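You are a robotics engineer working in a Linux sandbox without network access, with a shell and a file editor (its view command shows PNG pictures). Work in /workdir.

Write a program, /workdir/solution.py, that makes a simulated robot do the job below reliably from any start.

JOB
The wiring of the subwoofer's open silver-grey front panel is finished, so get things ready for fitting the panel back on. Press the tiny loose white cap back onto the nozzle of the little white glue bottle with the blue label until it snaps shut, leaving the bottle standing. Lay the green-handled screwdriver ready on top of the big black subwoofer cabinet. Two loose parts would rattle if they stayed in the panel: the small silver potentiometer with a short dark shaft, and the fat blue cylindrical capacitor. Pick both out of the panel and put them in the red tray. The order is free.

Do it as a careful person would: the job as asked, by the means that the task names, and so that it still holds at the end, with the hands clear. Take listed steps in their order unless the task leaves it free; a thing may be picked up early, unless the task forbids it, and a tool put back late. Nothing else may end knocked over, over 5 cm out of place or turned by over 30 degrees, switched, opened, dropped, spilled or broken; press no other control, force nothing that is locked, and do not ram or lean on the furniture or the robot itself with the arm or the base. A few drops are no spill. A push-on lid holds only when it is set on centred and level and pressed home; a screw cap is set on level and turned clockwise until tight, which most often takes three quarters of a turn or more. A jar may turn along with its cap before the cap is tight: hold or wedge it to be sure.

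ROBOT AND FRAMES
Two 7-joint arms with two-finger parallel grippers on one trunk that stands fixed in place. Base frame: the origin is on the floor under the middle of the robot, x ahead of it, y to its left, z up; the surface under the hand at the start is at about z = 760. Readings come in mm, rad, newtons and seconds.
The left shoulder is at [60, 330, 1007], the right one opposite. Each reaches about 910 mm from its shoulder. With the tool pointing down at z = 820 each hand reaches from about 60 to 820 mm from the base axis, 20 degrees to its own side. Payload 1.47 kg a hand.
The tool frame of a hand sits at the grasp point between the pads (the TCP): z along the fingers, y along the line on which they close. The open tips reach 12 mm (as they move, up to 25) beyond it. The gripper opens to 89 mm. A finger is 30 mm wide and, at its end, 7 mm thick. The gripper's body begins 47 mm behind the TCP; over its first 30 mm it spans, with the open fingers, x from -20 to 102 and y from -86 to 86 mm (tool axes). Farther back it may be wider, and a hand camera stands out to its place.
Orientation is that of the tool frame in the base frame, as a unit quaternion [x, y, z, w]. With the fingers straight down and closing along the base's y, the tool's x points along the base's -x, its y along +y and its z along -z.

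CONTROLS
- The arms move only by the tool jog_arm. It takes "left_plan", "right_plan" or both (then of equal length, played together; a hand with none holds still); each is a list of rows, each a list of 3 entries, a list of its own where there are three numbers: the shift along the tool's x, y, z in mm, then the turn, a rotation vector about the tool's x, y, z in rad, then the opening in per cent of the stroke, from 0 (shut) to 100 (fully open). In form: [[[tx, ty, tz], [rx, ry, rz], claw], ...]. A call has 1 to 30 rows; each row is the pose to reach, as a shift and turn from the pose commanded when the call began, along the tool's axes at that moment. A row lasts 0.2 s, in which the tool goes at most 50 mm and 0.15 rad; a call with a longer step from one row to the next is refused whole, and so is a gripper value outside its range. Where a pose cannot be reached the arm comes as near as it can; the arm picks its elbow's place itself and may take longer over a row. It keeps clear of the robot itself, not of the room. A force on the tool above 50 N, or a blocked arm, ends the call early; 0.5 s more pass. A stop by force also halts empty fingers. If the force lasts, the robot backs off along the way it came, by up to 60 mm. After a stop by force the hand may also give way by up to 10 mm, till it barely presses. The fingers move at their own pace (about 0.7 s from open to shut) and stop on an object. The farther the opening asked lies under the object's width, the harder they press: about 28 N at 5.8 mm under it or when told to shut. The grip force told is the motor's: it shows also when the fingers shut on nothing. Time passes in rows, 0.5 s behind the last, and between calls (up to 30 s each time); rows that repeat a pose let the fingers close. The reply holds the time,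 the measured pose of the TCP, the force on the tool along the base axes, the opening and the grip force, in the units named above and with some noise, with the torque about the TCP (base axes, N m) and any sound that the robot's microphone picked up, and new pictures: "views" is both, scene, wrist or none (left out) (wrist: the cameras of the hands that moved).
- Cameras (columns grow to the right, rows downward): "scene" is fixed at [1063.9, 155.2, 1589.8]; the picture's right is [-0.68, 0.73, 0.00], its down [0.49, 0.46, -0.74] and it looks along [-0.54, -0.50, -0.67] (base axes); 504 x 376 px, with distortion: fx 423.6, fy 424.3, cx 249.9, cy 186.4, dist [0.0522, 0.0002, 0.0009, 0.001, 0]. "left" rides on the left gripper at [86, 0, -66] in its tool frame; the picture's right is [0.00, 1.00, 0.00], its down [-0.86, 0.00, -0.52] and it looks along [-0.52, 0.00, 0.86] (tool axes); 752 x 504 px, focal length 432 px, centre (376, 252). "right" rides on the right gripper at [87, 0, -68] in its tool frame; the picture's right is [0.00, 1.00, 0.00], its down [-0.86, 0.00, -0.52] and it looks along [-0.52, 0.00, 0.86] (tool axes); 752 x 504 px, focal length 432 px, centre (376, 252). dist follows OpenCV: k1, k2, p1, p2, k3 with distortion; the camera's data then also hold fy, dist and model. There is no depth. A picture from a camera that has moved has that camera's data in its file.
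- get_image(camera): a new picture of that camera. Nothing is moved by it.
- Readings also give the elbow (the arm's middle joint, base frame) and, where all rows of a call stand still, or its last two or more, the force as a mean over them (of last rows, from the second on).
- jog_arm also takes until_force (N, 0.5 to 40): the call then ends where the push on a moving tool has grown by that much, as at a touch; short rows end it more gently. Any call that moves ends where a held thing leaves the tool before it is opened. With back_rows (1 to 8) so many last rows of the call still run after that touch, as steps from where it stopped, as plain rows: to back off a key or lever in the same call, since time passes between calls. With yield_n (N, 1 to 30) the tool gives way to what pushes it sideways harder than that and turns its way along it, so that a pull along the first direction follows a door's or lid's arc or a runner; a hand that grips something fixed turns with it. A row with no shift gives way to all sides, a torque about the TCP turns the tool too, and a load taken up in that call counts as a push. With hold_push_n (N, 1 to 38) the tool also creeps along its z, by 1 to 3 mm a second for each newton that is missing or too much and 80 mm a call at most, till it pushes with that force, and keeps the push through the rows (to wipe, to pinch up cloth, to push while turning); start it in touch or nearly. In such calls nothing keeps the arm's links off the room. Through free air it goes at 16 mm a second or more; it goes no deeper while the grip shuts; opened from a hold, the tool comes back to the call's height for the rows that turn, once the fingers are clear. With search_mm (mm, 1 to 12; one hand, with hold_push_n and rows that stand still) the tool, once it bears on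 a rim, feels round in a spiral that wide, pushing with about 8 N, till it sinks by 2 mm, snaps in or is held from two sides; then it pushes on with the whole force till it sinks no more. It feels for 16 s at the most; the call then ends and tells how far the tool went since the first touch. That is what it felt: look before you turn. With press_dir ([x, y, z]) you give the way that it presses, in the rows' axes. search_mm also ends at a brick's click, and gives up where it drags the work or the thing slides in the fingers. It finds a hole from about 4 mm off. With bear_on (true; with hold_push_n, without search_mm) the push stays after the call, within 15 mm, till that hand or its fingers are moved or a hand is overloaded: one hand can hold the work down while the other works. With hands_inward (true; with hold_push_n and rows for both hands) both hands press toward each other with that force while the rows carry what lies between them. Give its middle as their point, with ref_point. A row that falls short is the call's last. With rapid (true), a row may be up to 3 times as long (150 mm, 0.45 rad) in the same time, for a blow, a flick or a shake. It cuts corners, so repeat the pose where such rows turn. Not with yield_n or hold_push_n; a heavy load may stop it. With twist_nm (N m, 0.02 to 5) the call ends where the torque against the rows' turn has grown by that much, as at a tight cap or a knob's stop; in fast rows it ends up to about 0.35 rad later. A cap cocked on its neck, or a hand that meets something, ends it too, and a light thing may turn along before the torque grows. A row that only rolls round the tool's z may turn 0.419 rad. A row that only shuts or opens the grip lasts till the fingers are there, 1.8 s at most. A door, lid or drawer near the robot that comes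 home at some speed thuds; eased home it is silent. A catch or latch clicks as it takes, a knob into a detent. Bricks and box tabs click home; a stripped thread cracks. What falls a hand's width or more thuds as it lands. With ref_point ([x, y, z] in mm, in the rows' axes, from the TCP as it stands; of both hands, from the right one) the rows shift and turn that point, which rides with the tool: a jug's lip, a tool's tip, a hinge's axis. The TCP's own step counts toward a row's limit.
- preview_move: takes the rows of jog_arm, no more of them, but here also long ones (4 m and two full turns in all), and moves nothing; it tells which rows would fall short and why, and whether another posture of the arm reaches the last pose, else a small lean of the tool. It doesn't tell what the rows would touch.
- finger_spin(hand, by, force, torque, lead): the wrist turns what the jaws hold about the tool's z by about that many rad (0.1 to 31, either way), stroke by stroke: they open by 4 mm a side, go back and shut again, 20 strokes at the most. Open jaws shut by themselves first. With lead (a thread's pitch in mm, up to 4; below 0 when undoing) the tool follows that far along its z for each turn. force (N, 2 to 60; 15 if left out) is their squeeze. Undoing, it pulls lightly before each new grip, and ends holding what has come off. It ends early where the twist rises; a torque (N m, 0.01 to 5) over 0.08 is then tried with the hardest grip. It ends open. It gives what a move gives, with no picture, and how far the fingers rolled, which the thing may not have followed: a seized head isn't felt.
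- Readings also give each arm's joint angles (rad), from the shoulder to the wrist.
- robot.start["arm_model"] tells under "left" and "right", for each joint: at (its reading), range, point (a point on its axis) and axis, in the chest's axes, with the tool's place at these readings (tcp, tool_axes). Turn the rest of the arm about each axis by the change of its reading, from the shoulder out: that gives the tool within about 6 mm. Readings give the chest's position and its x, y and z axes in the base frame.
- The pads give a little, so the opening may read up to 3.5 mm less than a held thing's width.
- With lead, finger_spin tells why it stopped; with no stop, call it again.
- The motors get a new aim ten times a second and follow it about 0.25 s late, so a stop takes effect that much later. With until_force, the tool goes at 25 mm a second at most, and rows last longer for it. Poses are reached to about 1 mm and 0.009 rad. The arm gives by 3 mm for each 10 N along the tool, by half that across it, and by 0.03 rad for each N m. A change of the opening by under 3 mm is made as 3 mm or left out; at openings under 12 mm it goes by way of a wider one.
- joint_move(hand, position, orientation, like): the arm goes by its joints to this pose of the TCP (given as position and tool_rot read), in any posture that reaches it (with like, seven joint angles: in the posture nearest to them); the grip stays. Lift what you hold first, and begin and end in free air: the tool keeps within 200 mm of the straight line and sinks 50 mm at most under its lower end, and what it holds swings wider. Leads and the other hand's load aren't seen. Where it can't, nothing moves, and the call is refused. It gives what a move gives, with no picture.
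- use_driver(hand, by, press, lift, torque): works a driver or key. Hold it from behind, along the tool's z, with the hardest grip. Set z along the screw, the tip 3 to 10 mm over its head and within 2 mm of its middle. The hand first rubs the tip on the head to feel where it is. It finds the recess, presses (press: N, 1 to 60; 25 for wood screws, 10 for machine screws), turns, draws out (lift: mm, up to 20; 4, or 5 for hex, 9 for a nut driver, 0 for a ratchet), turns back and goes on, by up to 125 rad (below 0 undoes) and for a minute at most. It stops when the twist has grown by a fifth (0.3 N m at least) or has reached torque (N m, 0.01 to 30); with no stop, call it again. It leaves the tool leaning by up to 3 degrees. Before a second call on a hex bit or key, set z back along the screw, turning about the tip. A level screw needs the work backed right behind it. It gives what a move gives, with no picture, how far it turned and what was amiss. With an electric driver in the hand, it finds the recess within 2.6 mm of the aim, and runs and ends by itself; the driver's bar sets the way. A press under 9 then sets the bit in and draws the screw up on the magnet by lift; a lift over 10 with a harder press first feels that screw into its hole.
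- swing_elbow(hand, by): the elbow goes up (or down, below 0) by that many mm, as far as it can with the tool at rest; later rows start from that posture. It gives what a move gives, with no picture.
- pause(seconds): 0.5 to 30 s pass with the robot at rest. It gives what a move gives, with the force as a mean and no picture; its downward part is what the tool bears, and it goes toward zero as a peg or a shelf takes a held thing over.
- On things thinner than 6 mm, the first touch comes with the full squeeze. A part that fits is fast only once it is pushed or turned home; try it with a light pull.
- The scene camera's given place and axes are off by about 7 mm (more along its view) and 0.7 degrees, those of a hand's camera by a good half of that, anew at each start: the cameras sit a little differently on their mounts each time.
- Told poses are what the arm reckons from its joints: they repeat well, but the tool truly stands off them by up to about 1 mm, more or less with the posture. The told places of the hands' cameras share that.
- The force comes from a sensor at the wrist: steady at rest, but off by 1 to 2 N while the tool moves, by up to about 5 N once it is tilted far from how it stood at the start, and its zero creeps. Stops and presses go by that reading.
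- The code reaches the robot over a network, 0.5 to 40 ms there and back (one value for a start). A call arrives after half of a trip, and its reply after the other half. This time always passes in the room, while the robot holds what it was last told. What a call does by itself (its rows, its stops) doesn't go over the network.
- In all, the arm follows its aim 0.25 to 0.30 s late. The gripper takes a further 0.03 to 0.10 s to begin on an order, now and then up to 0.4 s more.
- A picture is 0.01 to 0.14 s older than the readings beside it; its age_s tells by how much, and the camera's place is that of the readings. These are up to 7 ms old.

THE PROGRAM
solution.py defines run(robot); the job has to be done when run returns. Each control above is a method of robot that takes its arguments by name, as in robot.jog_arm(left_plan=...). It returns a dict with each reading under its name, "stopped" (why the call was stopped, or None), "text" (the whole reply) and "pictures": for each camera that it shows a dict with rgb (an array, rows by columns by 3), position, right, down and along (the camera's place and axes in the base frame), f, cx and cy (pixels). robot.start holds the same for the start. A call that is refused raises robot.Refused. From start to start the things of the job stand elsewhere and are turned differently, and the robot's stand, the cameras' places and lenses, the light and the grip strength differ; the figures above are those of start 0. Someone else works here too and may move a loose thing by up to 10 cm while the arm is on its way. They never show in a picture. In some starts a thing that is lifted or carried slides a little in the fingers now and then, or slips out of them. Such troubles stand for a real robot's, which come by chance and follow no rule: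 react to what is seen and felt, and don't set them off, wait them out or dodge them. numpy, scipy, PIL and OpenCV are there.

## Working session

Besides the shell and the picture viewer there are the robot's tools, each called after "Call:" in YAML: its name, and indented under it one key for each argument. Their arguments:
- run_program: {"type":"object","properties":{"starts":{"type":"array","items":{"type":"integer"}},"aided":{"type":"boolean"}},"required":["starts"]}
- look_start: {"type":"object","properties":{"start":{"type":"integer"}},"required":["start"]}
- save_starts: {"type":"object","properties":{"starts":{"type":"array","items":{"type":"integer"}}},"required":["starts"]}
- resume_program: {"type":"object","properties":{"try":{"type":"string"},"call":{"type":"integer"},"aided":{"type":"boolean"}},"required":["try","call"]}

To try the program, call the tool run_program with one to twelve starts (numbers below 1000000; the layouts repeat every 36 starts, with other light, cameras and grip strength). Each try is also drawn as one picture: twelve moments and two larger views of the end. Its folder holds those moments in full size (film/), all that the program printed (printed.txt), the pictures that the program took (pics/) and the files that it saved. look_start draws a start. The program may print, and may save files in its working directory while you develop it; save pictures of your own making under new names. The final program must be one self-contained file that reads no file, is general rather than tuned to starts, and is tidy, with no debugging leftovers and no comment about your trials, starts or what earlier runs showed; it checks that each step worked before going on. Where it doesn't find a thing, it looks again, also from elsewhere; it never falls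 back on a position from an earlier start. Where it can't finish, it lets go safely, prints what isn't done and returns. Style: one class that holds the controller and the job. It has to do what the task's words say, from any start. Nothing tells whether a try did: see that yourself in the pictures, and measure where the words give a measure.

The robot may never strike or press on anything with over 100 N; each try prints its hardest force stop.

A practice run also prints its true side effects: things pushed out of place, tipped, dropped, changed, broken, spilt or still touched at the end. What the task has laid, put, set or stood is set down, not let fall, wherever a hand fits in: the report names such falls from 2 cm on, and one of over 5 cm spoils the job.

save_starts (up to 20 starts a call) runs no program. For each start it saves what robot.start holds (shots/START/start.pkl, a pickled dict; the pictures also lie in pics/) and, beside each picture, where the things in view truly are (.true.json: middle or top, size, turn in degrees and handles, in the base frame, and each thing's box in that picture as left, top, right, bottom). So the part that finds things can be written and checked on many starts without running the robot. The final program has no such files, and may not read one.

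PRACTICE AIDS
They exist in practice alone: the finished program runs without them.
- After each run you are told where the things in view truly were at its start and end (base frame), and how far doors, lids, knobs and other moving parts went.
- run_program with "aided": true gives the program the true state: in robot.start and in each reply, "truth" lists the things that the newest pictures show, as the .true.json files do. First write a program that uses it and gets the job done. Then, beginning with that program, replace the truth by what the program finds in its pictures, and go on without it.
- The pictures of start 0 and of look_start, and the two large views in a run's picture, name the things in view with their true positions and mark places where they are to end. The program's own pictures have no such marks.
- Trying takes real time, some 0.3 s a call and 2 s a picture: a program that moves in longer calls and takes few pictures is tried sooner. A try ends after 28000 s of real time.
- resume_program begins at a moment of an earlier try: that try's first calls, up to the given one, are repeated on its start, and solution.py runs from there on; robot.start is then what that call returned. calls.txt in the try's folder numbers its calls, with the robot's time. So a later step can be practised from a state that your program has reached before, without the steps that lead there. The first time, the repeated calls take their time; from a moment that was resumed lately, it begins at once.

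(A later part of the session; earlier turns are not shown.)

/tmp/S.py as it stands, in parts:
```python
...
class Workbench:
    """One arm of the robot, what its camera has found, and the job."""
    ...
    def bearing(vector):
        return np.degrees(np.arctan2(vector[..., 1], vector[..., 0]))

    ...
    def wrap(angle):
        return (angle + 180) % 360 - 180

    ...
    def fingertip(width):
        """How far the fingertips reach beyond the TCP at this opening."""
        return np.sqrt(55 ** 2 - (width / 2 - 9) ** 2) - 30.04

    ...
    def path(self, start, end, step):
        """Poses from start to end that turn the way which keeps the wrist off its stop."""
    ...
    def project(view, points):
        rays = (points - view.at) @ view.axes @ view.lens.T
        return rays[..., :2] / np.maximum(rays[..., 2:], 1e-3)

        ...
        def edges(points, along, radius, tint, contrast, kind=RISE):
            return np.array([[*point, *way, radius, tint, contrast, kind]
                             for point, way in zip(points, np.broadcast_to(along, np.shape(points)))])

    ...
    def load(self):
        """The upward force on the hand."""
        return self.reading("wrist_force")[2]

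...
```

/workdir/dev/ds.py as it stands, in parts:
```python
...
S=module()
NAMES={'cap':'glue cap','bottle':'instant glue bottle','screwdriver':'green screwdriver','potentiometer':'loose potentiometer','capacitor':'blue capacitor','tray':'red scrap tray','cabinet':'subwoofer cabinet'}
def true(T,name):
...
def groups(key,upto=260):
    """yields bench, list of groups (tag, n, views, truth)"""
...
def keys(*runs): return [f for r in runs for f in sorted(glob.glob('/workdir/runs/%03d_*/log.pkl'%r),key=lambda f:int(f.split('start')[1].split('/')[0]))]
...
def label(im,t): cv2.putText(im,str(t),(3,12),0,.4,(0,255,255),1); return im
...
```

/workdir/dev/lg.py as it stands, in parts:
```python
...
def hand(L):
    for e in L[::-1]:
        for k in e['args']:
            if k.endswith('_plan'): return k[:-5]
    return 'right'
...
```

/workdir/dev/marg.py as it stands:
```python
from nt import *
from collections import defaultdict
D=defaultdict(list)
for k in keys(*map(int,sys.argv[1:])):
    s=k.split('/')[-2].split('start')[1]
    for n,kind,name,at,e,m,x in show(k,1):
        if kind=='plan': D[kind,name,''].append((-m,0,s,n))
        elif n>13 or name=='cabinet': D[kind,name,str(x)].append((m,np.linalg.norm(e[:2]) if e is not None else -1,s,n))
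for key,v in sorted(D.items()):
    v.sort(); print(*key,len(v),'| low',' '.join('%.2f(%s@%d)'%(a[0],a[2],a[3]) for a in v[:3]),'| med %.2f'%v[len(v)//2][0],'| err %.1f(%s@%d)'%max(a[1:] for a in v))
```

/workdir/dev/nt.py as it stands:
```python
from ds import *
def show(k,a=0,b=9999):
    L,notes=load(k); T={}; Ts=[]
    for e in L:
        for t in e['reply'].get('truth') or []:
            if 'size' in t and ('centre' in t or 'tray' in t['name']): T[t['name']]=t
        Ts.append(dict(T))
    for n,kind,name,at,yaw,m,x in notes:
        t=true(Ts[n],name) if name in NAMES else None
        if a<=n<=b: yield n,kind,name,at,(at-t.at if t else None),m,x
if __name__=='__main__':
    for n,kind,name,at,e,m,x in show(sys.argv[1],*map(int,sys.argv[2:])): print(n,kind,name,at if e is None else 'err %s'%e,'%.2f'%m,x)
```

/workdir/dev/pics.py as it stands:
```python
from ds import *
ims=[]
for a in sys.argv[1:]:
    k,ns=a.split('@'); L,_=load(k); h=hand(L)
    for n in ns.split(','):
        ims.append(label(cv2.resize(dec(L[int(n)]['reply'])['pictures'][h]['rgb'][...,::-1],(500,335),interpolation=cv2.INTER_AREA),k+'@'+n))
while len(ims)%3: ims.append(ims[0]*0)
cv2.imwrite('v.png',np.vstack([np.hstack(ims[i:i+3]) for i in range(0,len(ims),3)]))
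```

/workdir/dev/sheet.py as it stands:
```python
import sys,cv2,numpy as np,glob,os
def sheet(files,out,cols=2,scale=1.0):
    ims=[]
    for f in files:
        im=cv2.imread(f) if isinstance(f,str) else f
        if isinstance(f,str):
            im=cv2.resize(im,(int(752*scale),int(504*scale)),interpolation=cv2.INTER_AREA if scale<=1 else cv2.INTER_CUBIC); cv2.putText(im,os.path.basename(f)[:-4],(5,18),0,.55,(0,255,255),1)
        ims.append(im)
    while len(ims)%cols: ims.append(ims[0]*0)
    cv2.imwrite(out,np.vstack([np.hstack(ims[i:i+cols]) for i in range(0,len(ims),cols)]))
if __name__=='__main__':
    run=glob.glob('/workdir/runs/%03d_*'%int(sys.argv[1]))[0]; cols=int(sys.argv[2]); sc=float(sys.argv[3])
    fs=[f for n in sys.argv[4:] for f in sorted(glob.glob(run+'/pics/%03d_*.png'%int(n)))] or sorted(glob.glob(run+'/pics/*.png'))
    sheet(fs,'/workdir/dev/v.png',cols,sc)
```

Call:
run_program:
  starts: [21,23,24,25,26,27,29,30,31,32,34,35]
  aided: true

```text
start 21: the program ran to its end; ended at 317 s after 124 calls; force stops 0; side effects: none; picture: runs/011_start21/film.png
truly, at the start (base frame, mm): instant glue bottle middle [567.0, -490.0, 811.0], turned 24.0 degrees; green screwdriver middle [500.0, -495.0, 774.0], turned -90.0 degrees; subwoofer cabinet middle [823.0, -276.0, 880.0], turned -78.0 degrees; loose potentiometer middle [556.0, -276.0, 783.0], turned -90.0 degrees; red scrap tray top [520.0, 20.0, 763.0], turned -90.0 degrees; blue capacitor middle [544.0, -357.0, 784.0], turned 0.0 degrees
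truly, at the end (base frame, mm): instant glue bottle middle [569.0, -491.0, 811.0], turned 24.0 degrees; green screwdriver middle [868.0, -259.0, 1004.0], turned 13.0 degrees; subwoofer cabinet middle [823.0, -276.0, 880.0], turned -78.0 degrees; loose potentiometer middle [522.0, 44.0, 776.0], turned -180.0 degrees; red scrap tray top [520.0, 20.0, 763.0], turned -90.0 degrees; blue capacitor middle [518.0, -2.0, 775.0], turned -3.0 degrees; red solder spool middle [542.0, -78.0, 800.0], turned 110.0 degrees; red scrap tray middle [520.0, 20.0, 772.0], turned -90.0 degrees; speaker mains cord middle [597.0, -129.0, 716.0]; satellite speaker middle [740.0, 2.0, 836.0], turned 107.0 degrees; ribbon cable wire middle [657.0, -269.0, 831.0]; ribbon cable wire middle [659.0, -271.0, 831.0]; ribbon cable wire middle [660.0, -273.0, 832.0]; ribbon cable wire middle [661.0, -275.0, 833.0]; white speaker wire middle [773.0, -45.0, 776.0]; silver front panel middle [561.0, -317.0, 785.0], turned -105.0 degrees
truly, parts that move: speaker switch turns from -11 (shut) to 11 (open) degrees: -11 at the start, -11 to -11 on the way, -11 at the end

start 23: the program ran to its end; ended at 272 s after 119 calls; force stops 0; side effects: none; picture: runs/011_start23/film.png
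truly, at the start (base frame, mm): instant glue bottle middle [643.0, -504.0, 811.0], turned 123.0 degrees; green screwdriver middle [600.0, -495.0, 774.0], turned -90.0 degrees; subwoofer cabinet middle [923.0, -276.0, 880.0], turned -78.0 degrees; loose potentiometer middle [656.0, -276.0, 783.0], turned -90.0 degrees; red scrap tray top [620.0, 20.0, 763.0], turned -90.0 degrees; blue capacitor middle [644.0, -357.0, 784.0], turned 0.0 degrees
truly, at the end (base frame, mm): instant glue bottle middle [643.0, -504.0, 811.0], turned 123.0 degrees; green screwdriver middle [938.0, -269.0, 1006.0], turned 2.0 degrees; subwoofer cabinet middle [923.0, -276.0, 880.0], turned -78.0 degrees; loose potentiometer middle [618.0, 45.0, 776.0], turned 0.0 degrees; red scrap tray top [620.0, 20.0, 763.0], turned -90.0 degrees; blue capacitor middle [621.0, -1.0, 775.0], turned -179.0 degrees; red solder spool middle [642.0, -78.0, 800.0], turned 110.0 degrees; red scrap tray middle [620.0, 20.0, 772.0], turned -90.0 degrees; speaker mains cord middle [697.0, -129.0, 716.0]; satellite speaker middle [840.0, 2.0, 836.0], turned 107.0 degrees; ribbon cable wire middle [757.0, -269.0, 831.0]; ribbon cable wire middle [759.0, -271.0, 831.0]; ribbon cable wire middle [760.0, -273.0, 832.0]; ribbon cable wire middle [761.0, -275.0, 833.0]; speaker switch middle [507.0, -64.0, 626.0], turned to -11.0 degrees (shut -11.0, open 11.0); silver front panel middle [661.0, -317.0, 785.0], turned -105.0 degrees
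truly, parts that move: speaker switch turns from -11 (shut) to 11 (open) degrees: -11 at the start, -11 to -11 on the way, -11 at the end

start 24: the program ran to its end; ended at 305 s after 126 calls; force stops 0; side effects: none; picture: runs/011_start24/film.png
truly, at the start (base frame, mm): instant glue bottle middle [729.0, 112.0, 811.0], turned -166.0 degrees; green screwdriver middle [704.0, 74.0, 774.0], turned -45.0 degrees; subwoofer cabinet middle [777.0, 457.0, 880.0], turned -33.0 degrees; loose potentiometer middle [588.0, 269.0, 783.0], turned -45.0 degrees; red scrap tray top [354.0, 453.0, 763.0], turned -45.0 degrees; blue capacitor middle [637.0, 203.0, 784.0], turned 45.0 degrees
truly, at the end (base frame, mm): instant glue bottle middle [729.0, 112.0, 811.0], turned -166.0 degrees; green screwdriver middle [798.0, 496.0, 1004.0], turned 57.0 degrees; subwoofer cabinet middle [777.0, 457.0, 880.0], turned -33.0 degrees; loose potentiometer middle [370.0, 435.0, 776.0], turned 43.0 degrees; red scrap tray top [354.0, 453.0, 763.0], turned -45.0 degrees; blue capacitor middle [336.0, 466.0, 775.0], turned 45.0 degrees; red scrap tray middle [354.0, 453.0, 772.0], turned -45.0 degrees; black key fob middle [312.0, 651.0, 764.0], turned -80.0 degrees; red solder spool middle [438.0, 399.0, 800.0], turned 155.0 degrees; satellite speaker middle [522.0, 596.0, 836.0], turned 152.0 degrees; speaker mains cord middle [513.0, 401.0, 716.0]; speaker switch middle [333.0, 313.0, 626.0], turned to -11.0 degrees (shut -11.0, open 11.0); speaker plug middle [373.0, 263.0, 618.0], turned -45.0 degrees
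truly, parts that move: speaker switch turns from -11 (shut) to 11 (open) degrees: -11 at the start, -11 to -11 on the way, -11 at the end

start 25: the program ran to its end; ended at 272 s after 118 calls; force stops 0; side effects: none; picture: runs/011_start25/film.png
truly, at the start (base frame, mm): instant glue bottle middle [752.0, 147.0, 811.0], turned 134.0 degrees; green screwdriver middle [704.0, 75.0, 774.0], turned -45.0 degrees; subwoofer cabinet middle [777.0, 457.0, 880.0], turned -32.0 degrees; loose potentiometer middle [588.0, 269.0, 783.0], turned -45.0 degrees; red scrap tray top [353.0, 453.0, 763.0], turned -45.0 degrees; blue capacitor middle [637.0, 204.0, 784.0], turned 45.0 degrees
truly, at the end (base frame, mm): instant glue bottle middle [753.0, 147.0, 811.0], turned 134.0 degrees; green screwdriver middle [793.0, 498.0, 1004.0], turned 58.0 degrees; subwoofer cabinet middle [777.0, 457.0, 880.0], turned -32.0 degrees; loose potentiometer middle [333.0, 473.0, 776.0], turned -135.0 degrees; red scrap tray top [354.0, 453.0, 763.0], turned -45.0 degrees; blue capacitor middle [370.0, 435.0, 775.0], turned 45.0 degrees; red scrap tray middle [354.0, 453.0, 772.0], turned -45.0 degrees; red solder spool middle [438.0, 399.0, 800.0], turned 155.0 degrees; black key fob middle [312.0, 651.0, 764.0], turned -80.0 degrees; satellite speaker middle [521.0, 596.0, 836.0], turned 152.0 degrees; speaker mains cord middle [513.0, 402.0, 716.0]; black motorbike key middle [155.0, 693.0, 763.0], turned -45.0 degrees; speaker switch middle [333.0, 313.0, 626.0], turned to -11.0 degrees (shut -11.0, open 11.0); black phone middle [318.0, 812.0, 764.0], turned 35.0 degrees; bunch of keys middle [219.0, 801.0, 766.0], turned -45.0 degrees; satellite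 speaker middle [472.0, 806.0, 836.0], turned 162.0 degrees
truly, parts that move: speaker switch turns from -11 (shut) to 11 (open) degrees: -11 at the start, -11 to -11 on the way, -11 at the end

start 26: the program ran to its end; ended at 296 s after 118 calls; force stops 0; side effects: none; picture: runs/011_start26/film.png
truly, at the start (base frame, mm): instant glue bottle middle [548.0, -491.0, 811.0], turned 38.0 degrees; green screwdriver middle [500.0, -495.0, 774.0], turned -90.0 degrees; subwoofer cabinet middle [823.0, -276.0, 880.0], turned -78.0 degrees; loose potentiometer middle [556.0, -276.0, 783.0], turned -90.0 degrees; red scrap tray top [520.0, 20.0, 763.0], turned -90.0 degrees; blue capacitor middle [544.0, -357.0, 784.0], turned 0.0 degrees; red solder spool middle [542.0, -78.0, 800.0], turned 110.0 degrees; red scrap tray middle [520.0, 20.0, 772.0], turned -90.0 degrees
truly, at the end (base frame, mm): instant glue bottle middle [548.0, -491.0, 811.0], turned 38.0 degrees; green screwdriver middle [866.0, -274.0, 1004.0], turned 11.0 degrees; subwoofer cabinet middle [823.0, -276.0, 880.0], turned -78.0 degrees; loose potentiometer middle [522.0, 43.0, 776.0], turned 179.0 degrees; red scrap tray top [520.0, 20.0, 763.0], turned -90.0 degrees; blue capacitor middle [521.0, -4.0, 775.0], turned 0.0 degrees; red solder spool middle [542.0, -78.0, 800.0], turned 110.0 degrees; red scrap tray middle [520.0, 20.0, 772.0], turned -90.0 degrees; speaker mains cord middle [597.0, -129.0, 716.0]; satellite speaker middle [740.0, 2.0, 836.0], turned 107.0 degrees; ribbon cable wire middle [657.0, -269.0, 831.0]; ribbon cable wire middle [659.0, -271.0, 831.0]; ribbon cable wire middle [660.0, -273.0, 832.0]; ribbon cable wire middle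 [661.0, -275.0, 833.0]; silver front panel middle [561.0, -317.0, 785.0], turned -105.0 degrees; white speaker wire middle [773.0, -45.0, 776.0]
truly, parts that move: speaker switch turns from -11 (shut) to 11 (open) degrees: -11 at the start, -11 to -11 on the way, -11 at the end

start 27: the program ran to its end; ended at 285 s after 123 calls; force stops 0; side effects: none; picture: runs/011_start27/film.png
truly, at the start (base frame, mm): instant glue bottle middle [805.0, 79.0, 811.0], turned -173.0 degrees; green screwdriver middle [739.0, 39.0, 774.0], turned -45.0 degrees; subwoofer cabinet middle [812.0, 422.0, 880.0], turned -32.0 degrees; loose potentiometer middle [624.0, 234.0, 783.0], turned -45.0 degrees; red scrap tray top [389.0, 417.0, 763.0], turned -45.0 degrees; blue capacitor middle [672.0, 168.0, 784.0], turned 45.0 degrees; red solder spool middle [474.0, 364.0, 800.0], turned 155.0 degrees; red scrap tray middle [389.0, 417.0, 772.0], turned -45.0 degrees
truly, at the end (base frame, mm): instant glue bottle middle [805.0, 79.0, 811.0], turned -173.0 degrees; green screwdriver middle [836.0, 456.0, 1004.0], turned 40.0 degrees; subwoofer cabinet middle [812.0, 422.0, 880.0], turned -32.0 degrees; loose potentiometer middle [371.0, 436.0, 776.0], turned -135.0 degrees; red scrap tray top [389.0, 418.0, 763.0], turned -45.0 degrees; blue capacitor middle [407.0, 403.0, 775.0], turned -134.0 degrees; red solder spool middle [474.0, 364.0, 800.0], turned 155.0 degrees; red scrap tray middle [389.0, 418.0, 772.0], turned -45.0 degrees; speaker mains cord middle [549.0, 366.0, 716.0]; satellite speaker middle [557.0, 561.0, 836.0], turned 152.0 degrees; ribbon cable wire middle [690.0, 310.0, 831.0]; ribbon cable wire middle [693.0,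 310.0, 831.0]; ribbon cable wire middle [695.0, 309.0, 832.0]; silver front panel middle [656.0, 208.0, 785.0], turned -60.0 degrees; white speaker wire middle [613.0, 550.0, 776.0]; speaker switch middle [368.0, 278.0, 626.0], turned to -11.0 degrees (shut -11.0, open 11.0)
truly, parts that move: speaker switch turns from -11 (shut) to 11 (open) degrees: -11 at the start, -11 to -11 on the way, -11 at the end

start 29: the program ran to its end; ended at 294 s after 121 calls; force stops 0; side effects: none; picture: runs/011_start29/film.png
truly, at the start (base frame, mm): instant glue bottle middle [565.0, -497.0, 811.0], turned 133.0 degrees; green screwdriver middle [500.0, -495.0, 774.0], turned -90.0 degrees; subwoofer cabinet middle [823.0, -276.0, 880.0], turned -78.0 degrees; loose potentiometer middle [556.0, -276.0, 783.0], turned -90.0 degrees; red scrap tray top [520.0, 20.0, 763.0], turned -90.0 degrees; blue capacitor middle [544.0, -357.0, 784.0], turned 0.0 degrees
truly, at the end (base frame, mm): instant glue bottle middle [566.0, -496.0, 811.0], turned 133.0 degrees; green screwdriver middle [863.0, -265.0, 1004.0], turned 11.0 degrees; subwoofer cabinet middle [823.0, -276.0, 880.0], turned -78.0 degrees; loose potentiometer middle [522.0, 44.0, 776.0], turned 178.0 degrees; red scrap tray top [520.0, 20.0, 763.0], turned -90.0 degrees; blue capacitor middle [525.0, -7.0, 774.0], turned -179.0 degrees; red solder spool middle [542.0, -78.0, 800.0], turned 110.0 degrees; red scrap tray middle [520.0, 20.0, 772.0], turned -90.0 degrees; speaker mains cord middle [597.0, -129.0, 716.0]; satellite speaker middle [740.0, 3.0, 836.0], turned 107.0 degrees; ribbon cable wire middle [657.0, -269.0, 831.0]; ribbon cable wire middle [659.0, -271.0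, 831.0]; ribbon cable wire middle [660.0, -273.0, 832.0]; ribbon cable wire middle [661.0, -275.0, 833.0]; silver front panel middle [561.0, -317.0, 785.0], turned -105.0 degrees; white speaker wire middle [773.0, -45.0, 776.0]
truly, parts that move: speaker switch turns from -11 (shut) to 11 (open) degrees: -11 at the start, -11 to -11 on the way, -11 at the end

start 30: the program ran to its end; ended at 272 s after 117 calls; force stops 0; side effects: none; picture: runs/011_start30/film.png
truly, at the start (base frame, mm): instant glue bottle middle [770.0, 69.0, 811.0], turned 109.0 degrees; green screwdriver middle [739.0, 39.0, 774.0], turned -45.0 degrees; subwoofer cabinet middle [812.0, 422.0, 880.0], turned -32.0 degrees; loose potentiometer middle [624.0, 234.0, 783.0], turned -45.0 degrees; red scrap tray top [389.0, 417.0, 763.0], turned -45.0 degrees; blue capacitor middle [672.0, 168.0, 784.0], turned 45.0 degrees
truly, at the end (base frame, mm): instant glue bottle middle [771.0, 69.0, 811.0], turned 109.0 degrees; green screwdriver middle [836.0, 454.0, 1004.0], turned 28.0 degrees; subwoofer cabinet middle [812.0, 422.0, 880.0], turned -32.0 degrees; loose potentiometer middle [372.0, 436.0, 776.0], turned 134.0 degrees; red scrap tray top [390.0, 417.0, 763.0], turned -45.0 degrees; blue capacitor middle [408.0, 404.0, 774.0], turned -137.0 degrees; red scrap tray middle [390.0, 417.0, 772.0], turned -45.0 degrees; red solder spool middle [474.0, 364.0, 800.0], turned 155.0 degrees; black key fob middle [347.0, 616.0, 764.0], turned -80.0 degrees; satellite speaker middle [557.0, 561.0, 836.0], turned 152.0 degrees; speaker mains cord middle [549.0, 366.0, 716.0]; white speaker wire middle [613.0, 550.0, 776.0]; speaker switch middle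 [368.0, 278.0, 626.0], turned to -11.0 degrees (shut -11.0, open 11.0); satellite speaker middle [600.0, 709.0, 836.0], turned 155.0 degrees; satellite speaker middle [508.0, 771.0, 836.0], turned 162.0 degrees; black phone middle [353.0, 776.0, 764.0], turned 35.0 degrees
truly, parts that move: speaker switch turns from -11 (shut) to 11 (open) degrees: -11 at the start, -11 to -11 on the way, -11 at the end

start 31: the program ran to its end; ended at 333 s after 135 calls; force stops 0; side effects: none; picture: runs/011_start31/film.png
truly, at the start (base frame, mm): instant glue bottle middle [819.0, 54.0, 811.0], turned 7.0 degrees; green screwdriver middle [774.0, 4.0, 774.0], turned -45.0 degrees; subwoofer cabinet middle [848.0, 387.0, 880.0], turned -32.0 degrees; loose potentiometer middle [659.0, 198.0, 783.0], turned -45.0 degrees; red scrap tray top [424.0, 382.0, 763.0], turned -45.0 degrees; blue capacitor middle [708.0, 133.0, 784.0], turned 45.0 degrees
truly, at the end (base frame, mm): instant glue bottle middle [819.0, 54.0, 811.0], turned 7.0 degrees; green screwdriver middle [876.0, 418.0, 1004.0], turned 37.0 degrees; subwoofer cabinet middle [848.0, 387.0, 880.0], turned -32.0 degrees; loose potentiometer middle [439.0, 367.0, 776.0], turned -139.0 degrees; red scrap tray top [424.0, 382.0, 763.0], turned -45.0 degrees; blue capacitor middle [406.0, 399.0, 775.0], turned -134.0 degrees; red scrap tray middle [424.0, 382.0, 772.0], turned -45.0 degrees; black key fob middle [382.0, 580.0, 764.0], turned -80.0 degrees; red solder spool middle [509.0, 328.0, 800.0], turned 155.0 degrees; satellite speaker middle [592.0, 526.0, 836.0], turned 152.0 degrees; speaker mains cord middle [584.0, 331.0, 716.0]; satellite speaker middle [635.0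, 674.0, 836.0], turned 155.0 degrees; speaker switch middle [403.0, 242.0, 626.0], turned to -11.0 degrees (shut -11.0, open 11.0); white speaker wire middle [693.0, 616.0, 767.0]; white speaker wire middle [729.0, 525.0, 770.0]; speaker plug middle [444.0, 193.0, 618.0], turned -45.0 degrees
truly, parts that move: black pincers handle turns from -4 (shut) to 22 (open) degrees: 0 at the start, 0 to 0 on the way, 0 at the end; speaker switch turns from -11 (shut) to 11 (open) degrees: -11 at the start, -11 to -11 on the way, -11 at the end

start 32: the program ran to its end; ended at 304 s after 128 calls; force stops 0; side effects: none; picture: runs/011_start32/film.png
truly, at the start (base frame, mm): instant glue bottle middle [780.0, 99.0, 811.0], turned 21.0 degrees; green screwdriver middle [739.0, 39.0, 774.0], turned -45.0 degrees; subwoofer cabinet middle [812.0, 422.0, 880.0], turned -32.0 degrees; loose potentiometer middle [624.0, 234.0, 783.0], turned -45.0 degrees; red scrap tray top [389.0, 417.0, 763.0], turned -45.0 degrees; blue capacitor middle [672.0, 168.0, 784.0], turned 45.0 degrees
truly, at the end (base frame, mm): instant glue bottle middle [780.0, 99.0, 811.0], turned 21.0 degrees; green screwdriver middle [829.0, 461.0, 1004.0], turned 47.0 degrees; subwoofer cabinet middle [812.0, 422.0, 880.0], turned -32.0 degrees; loose potentiometer middle [369.0, 438.0, 776.0], turned -127.0 degrees; red scrap tray top [389.0, 417.0, 763.0], turned -45.0 degrees; blue capacitor middle [403.0, 404.0, 775.0], turned -134.0 degrees; red scrap tray middle [389.0, 417.0, 772.0], turned -45.0 degrees; red solder spool middle [474.0, 364.0, 800.0], turned 155.0 degrees; black key fob middle [347.0, 616.0, 764.0], turned -80.0 degrees; satellite speaker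 middle [557.0, 561.0, 836.0], turned 152.0 degrees; speaker mains cord middle [549.0, 366.0, 716.0]; white speaker wire middle [613.0, 550.0, 776.0]; black motorbike key middle [191.0, 658.0, 763.0], turned -45.0 degrees; speaker switch middle [368.0, 278.0, 626.0], turned to -11.0 degrees (shut -11.0, open 11.0); satellite speaker middle [508.0, 771.0, 836.0], turned 162.0 degrees; satellite speaker middle [600.0, 709.0, 836.0], turned 155.0 degrees
truly, parts that move: speaker switch turns from -11 (shut) to 11 (open) degrees: -11 at the start, -11 to -11 on the way, -11 at the end

start 34: the program ran to its end; ended at 318 s after 136 calls; force stops 0; side effects: none; picture: runs/011_start34/film.png
truly, at the start (base frame, mm): instant glue bottle middle [779.0, 88.0, 811.0], turned 122.0 degrees; green screwdriver middle [739.0, 39.0, 774.0], turned -45.0 degrees; subwoofer cabinet middle [812.0, 422.0, 880.0], turned -33.0 degrees; loose potentiometer middle [624.0, 233.0, 783.0], turned -45.0 degrees; red scrap tray top [389.0, 417.0, 763.0], turned -45.0 degrees; blue capacitor middle [672.0, 168.0, 784.0], turned 45.0 degrees
truly, at the end (base frame, mm): instant glue bottle middle [779.0, 89.0, 811.0], turned 122.0 degrees; green screwdriver middle [827.0, 463.0, 1004.0], turned 48.0 degrees; subwoofer cabinet middle [812.0, 422.0, 880.0], turned -33.0 degrees; loose potentiometer middle [369.0, 437.0, 776.0], turned -136.0 degrees; red scrap tray top [389.0, 417.0, 763.0], turned -45.0 degrees; blue capacitor middle [402.0, 398.0, 774.0], turned -135.0 degrees; red scrap tray middle [389.0, 417.0, 772.0], turned -45.0 degrees; red solder spool middle [474.0, 363.0, 800.0], turned 155.0 degrees; satellite speaker middle [557.0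, 561.0, 836.0], turned 152.0 degrees; speaker mains cord middle [549.0, 366.0, 716.0]; white speaker wire middle [614.0, 550.0, 776.0]; speaker switch middle [368.0, 278.0, 626.0], turned to -11.0 degrees (shut -11.0, open 11.0); satellite speaker middle [600.0, 709.0, 836.0], turned 155.0 degrees; ribbon cable wire middle [691.0, 307.0, 831.0]; white speaker wire middle [693.0, 560.0, 770.0]; white speaker wire middle [658.0, 651.0, 767.0]
truly, parts that move: speaker switch turns from -11 (shut) to 11 (open) degrees: -11 at the start, -11 to -11 on the way, -11 at the end
potentiometer in the tray: the fingers did not close on the potentiometer

start 35: the program ran to its end; ended at 292 s after 123 calls; force stops 0; side effects: none; picture: runs/011_start35/film.png
truly, at the start (base frame, mm): instant glue bottle middle [790.0, 94.0, 811.0], turned -12.0 degrees; green screwdriver middle [739.0, 39.0, 774.0], turned -45.0 degrees; subwoofer cabinet middle [812.0, 422.0, 880.0], turned -33.0 degrees; loose potentiometer middle [624.0, 233.0, 783.0], turned -45.0 degrees; red scrap tray top [389.0, 417.0, 763.0], turned -45.0 degrees; blue capacitor middle [672.0, 168.0, 784.0], turned 45.0 degrees
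truly, at the end (base frame, mm): instant glue bottle middle [789.0, 94.0, 811.0], turned -12.0 degrees; green screwdriver middle [833.0, 465.0, 1004.0], turned 47.0 degrees; subwoofer cabinet middle [812.0, 422.0, 880.0], turned -33.0 degrees; loose potentiometer middle [375.0, 436.0, 776.0], turned 142.0 degrees; red scrap tray top [390.0, 417.0, 763.0], turned -45.0 degrees; blue capacitor middle [409.0, 400.0, 775.0], turned -137.0 degrees; red solder spool middle [474.0, 363.0, 800.0], turned 155.0 degrees; red scrap tray middle [390.0, 417.0, 772.0], turned -45.0 degrees; speaker mains cord middle [549.0, 366.0, 716.0]; ribbon cable wire middle [690.0, 309.0, 831.0]; satellite speaker middle [557.0, 561.0, 836.0], turned 152.0 degrees; ribbon cable wire middle [693.0, 310.0, 831.0]; ribbon cable wire middle [695.0, 309.0, 832.0]; ribbon cable wire middle [698.0, 308.0, 833.0]; silver front panel middle [656.0, 208.0, 785.0], turned -60.0 degrees; lilac wire middle [693.0, 222.0, 792.0]
truly, parts that move: speaker switch turns from -11 (shut) to 11 (open) degrees: -11 at the start, -11 to -11 on the way, -11 at the end
```

```bash
cd /workdir/dev && python3 ana.py 11 | cut -c1-330; python3 marg.py 11; python3 lg.py 11:34 76 100 'loose pot' | cut -c1-200
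```

```text
011_start21 r -+++ touch 1 F5@38 cap slid@28 [-0.  -0.1  0.8 11. ]; cap slid@32 [ -0.2  -0.2  -0.4 -10. ]; snap@38(4N); pot slid@84 [0.3 0.  1.4 8. ]; pot slid@87 [ -0.7   0.5   0.3 -11. ]; C slid@109 [-0.2  1.  -0.  32. ]; C slid@113 [ -0.2  -0.5  -0.3 -31. ]
011_start23 r ++++ touch 1 F15@37 snap@37(15N); sd slid@61 [-1.8  1.1 -0.3  0. ]; pot slid@85 [ 0.3 -0.1 -0.6 11. ]; pot slid@87 [ -0.9  -1.5   0.6 -11. ]; C slid@108 [-1.8  1.8 -0.3 31. ]; C slid@110 [ -1.2  -0.7   0.3 -31. ]
011_start24 l ++++ touch 1 F16@38 bp moved@22 [-5. -3.  4.]; bp moved@24 [ 3.  1. -4.]; snap@38(16N); pot slid@87 [-0.3 -0.8  0.4 11. ]; pot slid@90 [  0.    0.1   0.3 -11. ]
011_start25 l ++++ touch 1 F14@37 cap slid@31 [1.7 0.  1.4 0. ]; snap@37(14N); sd slid@58 [-1.6 -0.3  1.8  1. ]; sd slid@60 [-2.   1.2  2.5  0. ]; pot slid@84 [-0.7 -1.8 -0.8  0. ]; C slid@107 [-0.6  0.6 -0.6 31. ]; C slid@109 [  0.7   0.1   1.  -31. ]
011_start26 r ++++ touch 1 F8@33 snap@33(8N); pot slid@79 [-0.1 -0.3 -0.5 11. ]; pot slid@82 [ -0.7   0.4  -0.  -11. ]; C slid@105 [ -0.5   0.3   0.  -11. ]; C slid@108 [ 0.7 -0.4 -0.3 11. ]
011_start27 l ++++ touch 1 F14@38 cap slid@37 [-0.5  2.  -0.   1. ]; snap@38(14N); sd slid@63 [-1.8  0.3 -1.4  0. ]; pot slid@90 [ 1.6 -0.9 -0.9 -1. ]; C slid@112 [-0.9 -0.7 -0.7 31. ]; C slid@114 [ -0.4   0.5   0.1 -31. ]
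011_start29 r ++++ touch 1 F15@35 snap@35(14N); pot slid@84 [-0.8  0.1 -0.1 11. ]; pot slid@87 [  1.   -0.5   0.1 -11. ]; C slid@109 [  0.6   0.6   0.5 -11. ]; C slid@112 [-0.4 -0.  -0.9 11. ]
011_start30 l ++++ touch 1 F8@35 snap@35(8N); pot slid@82 [-0.8  0.2  0.  21. ]; pot slid@84 [  1.    0.1  -0.2 -22. ]; C slid@106 [-0.5 -1.5 -0.4 11. ]; C slid@108 [ -0.3   1.4   0.3 -11. ]
011_start31 l ++++ touch 1 F10@36 bp moved@22 [-2.  0.  3.]; bp moved@24 [ 2.  1. -3.]; snap@36(10N); pot slid@97 [-0.3 -0.2  0.2 21. ]; pot slid@99 [ -0.7  -0.1  -0.1 -23. ]; C slid@122 [-0.2  0.2  0.2 31. ]; C slid@124 [  0.8  -0.4   0.5 -27. ]; C slid@125 [ 0.1 -0.4 -0.1 -4. ]
011_start32 l ++++ touch 1 F15@38 snap@38(15N); pot slid@87 [ 0.1 -0.1  0.4 22. ]; pot slid@89 [-0.6 -0.1  8.9  1. ]; pot slid@90 [  0.7  -0.1   4.  -26. ]; C slid@114 [ 0.3  0.7  1.9 19. ]; C slid@117 [ -0.2  -0.4   1.9 -26. ]
011_start34 l ++++ touch 1 F15@38 bp moved@22 [-1.  0.  3.]; bp moved@24 [ 1.  0. -3.]; snap@38(14N); C moved@83 [-2. 10.  3.]; C moved@84 [-22. -24.  -6.]; pot slid@100 [-0.5  0.8 -0.4 21. ]; pot slid@102 [ -0.   -0.9   0.1 -24. ]; C slid@125 [ 0.5  0.1 -0.2 11. ]; C slid@127 [ -0.2   0.7   0.4 -11. ]
011_start35 l ++++ touch 1 F15@38 bp moved@22 [-5. -2.  4.]; bp moved@24 [ 4.  1. -4.]; snap@38(15N); pot slid@87 [ 0.4 -1.   8.5 17. ]; pot slid@88 [-0.3 -0.1 -0.2  6. ]; pot slid@90 [ -0.4   0.1  -0.2 -25. ]; C slid@112 [-0.1 -0.2 -0.3 32. ]; C slid@114 [  0.6  -0.3   0.4 -31. ]
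find bottle capped 12 | low 0.13(27@50) 0.15(29@44) 0.16(25@47) | med 0.19 | err 2.2(23@47)
find bottle open 13 | low 0.06(27@14) 0.07(24@14) 0.07(29@14) | med 0.11 | err 2.0(25@14)
find cabinet upright 12 | low 0.08(25@6) 0.09(32@6) 0.10(21@6) | med 0.13 | err 6.5(23@6)
find cap upright 12 | low 0.13(31@18) 0.13(35@18) 0.14(29@18) | med 0.14 | err 2.1(25@18)
find capacitor lying 24 | low 0.18(31@114) 0.19(30@98) 0.19(24@106) | med 0.21 | err 2.9(23@100)
find potentiometer upright 25 | low 0.21(31@110) 0.22(32@101) 0.22(27@98) | med 0.24 | err 2.1(23@76)
find screwdriver lying 24 | low 0.15(31@50) 0.16(29@48) 0.16(25@51) | med 0.20 | err 3.1(23@68)
find tray upright 39 | low -0.25(31@71) -0.13(31@75) 0.09(30@117) | med 0.11 | err 793.2(31@71)
plan delivery  49 | low -12.00(24@88) -9.29(32@115) -8.91(30@83) | med -2.16 | err 0.0(35@113)
plan plan_grasp  49 | low -13.75(26@97) -13.25(24@78) -12.20(21@76) | med -6.82 | err 0.0(35@104)
still bottle False 1 | low -0.08(21@27) | med -0.08 | err 0.4(21@27)
still bottle True 12 | low -0.07(23@27) -0.03(26@27) -0.01(21@33) | med 0.17 | err 1.6(23@27)
still cap True 12 | low -0.01(25@20) -0.01(35@20) 0.01(24@20) | med 0.08 | err 1.6(23@20)
still capacitor True 12 | low 0.02(25@101) 0.06(27@106) 0.07(31@116) | med 0.17 | err 2.8(23@102)
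still potentiometer True 13 | low -0.05(30@76) -0.02(31@91) -0.02(32@81) | med 0.03 | err 2.2(23@79)
still screwdriver True 12 | low 0.09(31@52) 0.13(23@53) 0.14(29@50) | med 0.15 | err 3.5(25@53)
still tray True 24 | low 0.01(23@109) 0.03(21@111) 0.05(27@113) | med 0.15 | err 3.6(32@88)
76 169 inspect/travel [588.3 221.4 922.1] [-0.4 -0.3 -0.3] 88.8   P (array([624., 233., 783.]), -45.0, 5)
77 171 confirm:potent/inspect [556.2 237.3 922.2] [-0.6 -0.2 -0.3] 88.8   P (array([624., 233., 783.]), -45.0, 5)
78 173 confirm:potent/inspect [574.3 188.1 921.9] [-0.3 -0.2 -0.4] 88.8   P (array([624., 233., 783.]), -45.0, 5)
79 181 pick:potentiom/travel [625.5 235.6 911.5] [-0.4 -0.2 -0.2] 24.8    (array([624., 233., 783.]), -45.0, 5)
80 183 pick:potentiom/travel [625.7 236.2 840.9] [-0.3 -0.2 -0.3] 24.8   P (array([624., 233., 783.]), -45.0, 5)
81 184 put_in_tray:po/pick:potentiom [625.3 234.7 833.5] [-0.2 -0.1 -0.2] 24.8    (array([624., 233., 783.]), -45.0, 5)
82 188 put_in_tray:po/pick:potentiom [625.  234.7 801.8] [-0.3 -0.4 -0.2] 24.8    (array([624., 233., 783.]), -45.0, 5)
83 190 pick:potentiom/set_opening [625.1 234.6 803.4] [-0.9 -0.1  2.3] 6.8    (array([624., 234., 783.]), -47.0, 1)
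84 192 release/set_opening [624.1 235.  801.6] [-0.5 -0.2  0.5] 24.8    (array([622., 233., 783.]), -49.0, 5)
85 193 pick:potentiom/release [624.5 234.7 842.5] [-0.3 -0.4 -0.3] 24.8    (array([622., 233., 783.]), -49.0, 5)
86 195 let_go [624.8 235.6 910.3] [-0.4 -0.2 -0.2] 24.8    (array([622., 233., 783.]), -49.0, 5)
87 198 inspect/untwist [ 626.1  235.5 1139.8] [-0.4 -0.3 -0.5] 24.8    (array([622., 233., 783.]), -49.0, 5)
88 202 face/swing_to [ 474.3  260.9 1159.7] [-0.4 -0.1 -0.3] 24.8    (array([622., 233., 783.]), -49.0, 5)
89 204 inspect/travel [589.8 221.9 922.8] [-0.6 -0.3 -0.4] 88.4    (array([622., 233., 783.]), -49.0, 5)
90 206 inspect/travel [589.7 221.9 922.7] [-0.5 -0.2 -0.3] 88.4   P (array([622., 233., 783.]), -49.0, 5)
91 207 confirm:potent/inspect [556.3 236.8 921.9] [-0.5 -0.1 -0.4] 88.4   P (array([622., 233., 783.]), -49.0, 5)
92 209 confirm:potent/inspect [574.1 189.  921.7] [-0.3 -0.3 -0.4] 88.4   P (array([622., 233., 783.]), -49.0, 5)
93 217 pick:potentiom/travel [624.6 235.2 911.2] [-0.4 -0.3 -0.3] 25.2    (array([622., 233., 783.]), -49.0, 5)
94 219 pick:potentiom/travel [624.4 235.6 842.3] [-0.2 -0.2 -0.3] 25.2   P (array([622., 233., 783.]), -49.0, 5)
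95 220 put_in_tray:po/pick:potentiom [623.5 234.6 833.5] [-0.4 -0.2 -0.2] 25.2    (array([622., 233., 783.]), -49.0, 5)
96 224 put_in_tray:po/pick:potentiom [624.5 234.4 801.2] [-0.3 -0.1 -0.2] 25.2    (array([622., 233., 783.]), -49.0, 5)
97 226 pick:potentiom/set_opening [624.6 234.1 801.2] [-0.2 -0.1 -0.2] 15.2    (array([623., 232., 783.]), -49.0, 5)
98 228 put_in_tray:po/pick:potentiom [624.3 234.1 841. ] [-0.3 -0.1 -0.3] 15.2   P (array([622., 232., 823.]), -49.0, 5)
99 229 put_in_tray:po/travel [623.6 234.7 911.6] [-0.2 -0.1 -0.2] 15.2    (array([622., 233., 893.]), -49.0, 5)
100 232 put_in_tray:po/travel [345.4 475.7 950.2] [-0.2  0.1 -0.1] 15.2    (array([348., 465., 936.]), 14.0, 26)
```

```bash
cd /workdir/dev && cat > depth.py <<'E'
from nt import *
from scipy.spatial.transform import Rotation as R
name=sys.argv[1]
for k in keys(*map(int,sys.argv[2:])):
    L,_=load(k); h=hand(L); N=list(show(k,1)); t=None
    for i,e in enumerate(L):
        if e['stack'][-2:]==['pick:'+name,'set_opening']:
            r=L[i-1]['reply']; A=R.from_quat(r[h+'_tool_rot']).as_matrix(); T=true({t['name']:t},name)
            g=A.T@(T.at-r[h+'_position']); heel=(r[h+'_position']+A@[-15,0,S.Workbench.fingertip(r[h+'_width'])])[2]
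            er=[x[4] for x in N if x[0]<i and x[2]==name][-2:]
            print(k.split('start')[1][:-8],'tilt %.0f yaw %.0f'%(np.degrees(np.arctan2(A[2,0],-A[2,2])),S.Workbench.wrap(S.Workbench.bearing(A[:,1])+90-T.yaw)),'grip',g,'heel %.1f'%(heel-T.at[2]),'err',*er,'w',e['reply'][h+'_width'],'Fz %.1f %.1f'%(r[h+'_wrist_force'][2],e['reply'][h+'_wrist_force'][2]))
        t=tr(e['reply'],NAMES[name]) or t
print(t)
E
python3 depth.py potentiometer 9 10 11; python3 pics.py 11:34@80,94,98,116 11:32@85,88 2>&1 | tail -1
```

```text
15 tilt 30 yaw 1 grip [-9.  -0.2 23.3] heel -4.3 err [-0.8 -0.2 -3.5] [-1.  -0.4 -0.8] w 15.2 Fz -0.5 -0.7
16 tilt 20 yaw 1 grip [-9.  -0.4 23. ] heel -3.8 err [ 0.  -0.3 -3.7] [-0.5 -0.4 -1.1] w 15.2 Fz 0.1 0.2
18 tilt 20 yaw 1 grip [-8.4 -0.8 23.6] heel -3.4 err [-0.6 -1.  -1.9] [-0.9 -1.1 -0.9] w 15.2 Fz 0.4 0.4
19 tilt 20 yaw 1 grip [-10.7   1.   24.5] heel -1.8 err [ 0.4  0.3 -1.1] [0.1 0.6 1.1] w 15.0 Fz -0.3 -0.3
7 tilt 20 yaw 2 grip [-10.2  -0.4  23. ] heel -3.4 err [ 0.2 -0.2 -2.1] [ 0.1 -0.2 -0.5] w 15.6 Fz 0.0 0.1
10 tilt 30 yaw 1 grip [-10.1  -0.2  24.4] heel -2.8 err [ 0.4  0.  -2.1] [ 0.1 -0.   0.1] w 15.2 Fz 0.7 0.5
20 tilt 20 yaw 1 grip [-10.2   0.2  23.9] heel -2.5 err [ 0.5  0.3 -0.5] [0.4 0.3 0.6] w 15.2 Fz -0.1 -0.1
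22 tilt 20 yaw 1 grip [-9.8 -1.9 23.8] heel -2.8 err [ 1.7 -1.2 -1.9] [ 1.4 -1.5  0.2] w 15.6 Fz -0.1 -0.1
28 tilt 0 yaw -178 grip [ 0.3 -0.1 21.6] heel -3.3 err [ 0.7  0.5 -2.7] [ 0.5  0.3 -0.5] w 15.6 Fz 0.4 -0.1
33 tilt 0 yaw -178 grip [-2.3 -0.6 24.5] heel -0.4 err [-1.1 -0.4 -3.7] [-1.9 -0.8  2.6] w 15.2 Fz 0.5 0.6
21 tilt 20 yaw 2 grip [-10.6   0.5  23.5] heel -2.8 err [ 0.1  0.  -2.7] [-0.1  0.2  0.5] w 15.3 Fz -1.3 -0.9
23 tilt 20 yaw 1 grip [-9.5  1.6 24.6] heel -2.1 err [ 0.1  2.1 -2.7] [-0.5  2.1  0.1] w 15.2 Fz -0.4 -0.4
24 tilt 20 yaw 2 grip [-9.4 -0.6 23.2] heel -3.5 err [-0.  -0.  -2.7] [-0.2 -0.2 -0.5] w 15.1 Fz 0.4 0.7
25 tilt 30 yaw 1 grip [-8.7  1.2 22.3] heel -5.3 err [-1.3  0.3 -2.7] [-1.3  0.1 -2.2] w 15.1 Fz 0.7 0.7
26 tilt 20 yaw 1 grip [-9.3  0.  24. ] heel -2.8 err [-0.7  0.3 -2.7] [-1.   0.4 -0.5] w 15.1 Fz -0.4 -0.4
27 tilt 30 yaw 1 grip [-9.7  0.4 24.8] heel -2.7 err [-0.8  0.3 -3.1] [-0.6 -0.1 -0.4] w 15.2 Fz -0.5 0.0
29 tilt 20 yaw 1 grip [-10.8   0.5  23.9] heel -2.3 err [-0.1  1.  -2.1] [-0.3  1.   0.5] w 15.3 Fz 0.2 0.2
30 tilt 0 yaw -179 grip [-0.2 -0.6 22.9] heel -2.0 err [-0.5 -0.1 -4.6] [-1.2 -0.4  0.6] w 15.0 Fz 0.0 0.1
31 tilt 0 yaw -178 grip [-0.1  0.3 24. ] heel -0.9 err [ 0.5  0.3 -2.1] [ 0.2 -0.3  1.6] w 15.1 Fz -0.1 0.2
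32 tilt -0 yaw -179 grip [-1.5 -0.7 24.5] heel -0.3 err [-0.8 -1.  -2.7] [-1.4 -1.2  2. ] w 15.2 Fz 0.6 0.8
34 tilt -0 yaw -178 grip [-0.7 -0.5 25.3] heel 0.5 err [-0.4  0.6 -2.7] [-1.1  0.   2.6] w 6.8 Fz -0.3 2.8
34 tilt 0 yaw -179 grip [-0.   0.6 24.7] heel -0.2 err [ 0.5  0.6 -1.6] [-0.1  0.   2.6] w 15.2 Fz -0.2 -0.3
35 tilt -0 yaw -178 grip [-0.9 -0.9 24.8] heel -0.0 err [-0.5  0.2 -1. ] [-1.1 -0.2  2.7] w 15.2 Fz 0.4 0.3
{'name': 'loose potentiometer', 'centre': [375.0, 436.0, 776.0], 'size': [16.0, 21.0, 24.0], 'yaw': 142.0, 'tilt': 0, 'foot_top_z': [764.0, 788.0]}
```

```bash
cd /workdir/dev && cat > mk.py <<'E'
# cache (triple, hover) views for a thing
from ds import *
def cases(name,*runs):
    out=[]
    for k in keys(*runs):
        fn='/tmp/case_%s_%s.pkl'%(k.split('/')[-2],name)
        if not os.path.exists(fn):
            w,G=groups(k,400); C=[]
            for a,b in zip(G,G[1:]):
                if b.tag.endswith('pick:'+name) and len(a.views)==3: C.append(Record(k=k.split('/')[-2][2:].replace('_start',':'),views=a.views,hover=b.views,T=b.T))
            pickle.dump(C,open(fn,'wb'))
        out+=pickle.load(open(fn,'rb'))
    return out
W=S.Workbench(Record(start={}))
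def over(v,sh,p,half,px=240):
    w=W; turn=S.Rotation.from_rotvec(p.yaw*S.UP,degrees=True).as_matrix().T
    pts=p.at+sh.edges[:,:3]@turn; o=np.cross(pts-v.at,sh.edges[:,3:6]@turn); o/=np.linalg.norm(o,axis=1)[:,None]
    c=w.project(v,pts.mean(0)); s=px/2/(half*v.lens[0,0]/np.linalg.norm(p.at-v.at))
    im=cv2.warpAffine(v.rgb,np.array([[s,0,px/2-s*c[0]],[0,s,px/2-s*c[1]]]),(px,px),flags=cv2.INTER_CUBIC)[...,::-1].copy()
    for q in (w.project(v,pts+sh.edges[:,6:7]*o)-c)*s+px/2: cv2.circle(im,tuple(map(int,q.round())),1,(255,0,255),-1)
    return im
def grid(ims,n=6):
    ims=ims+[ims[0]*0]*(-len(ims)%n); cv2.imwrite('v.png',np.vstack([np.hstack(ims[i:i+n]) for i in range(0,len(ims),n)]))
E
cat > t.py <<'E'
from mk import *
C=cases('potentiometer',10,11); sh=W.shapes['potentiometer']['upright']; a=[];b=[]
for c in C[3:6]+C[-4:]:
    t=true(c.T,'potentiometer'); a.append(label(over(c.views[0],sh,t,22),c.k)); b.append(over(c.hover[0],sh,t,22))
grid(a+b,7)
E
python3 t.py
```

```text
(no output)
```

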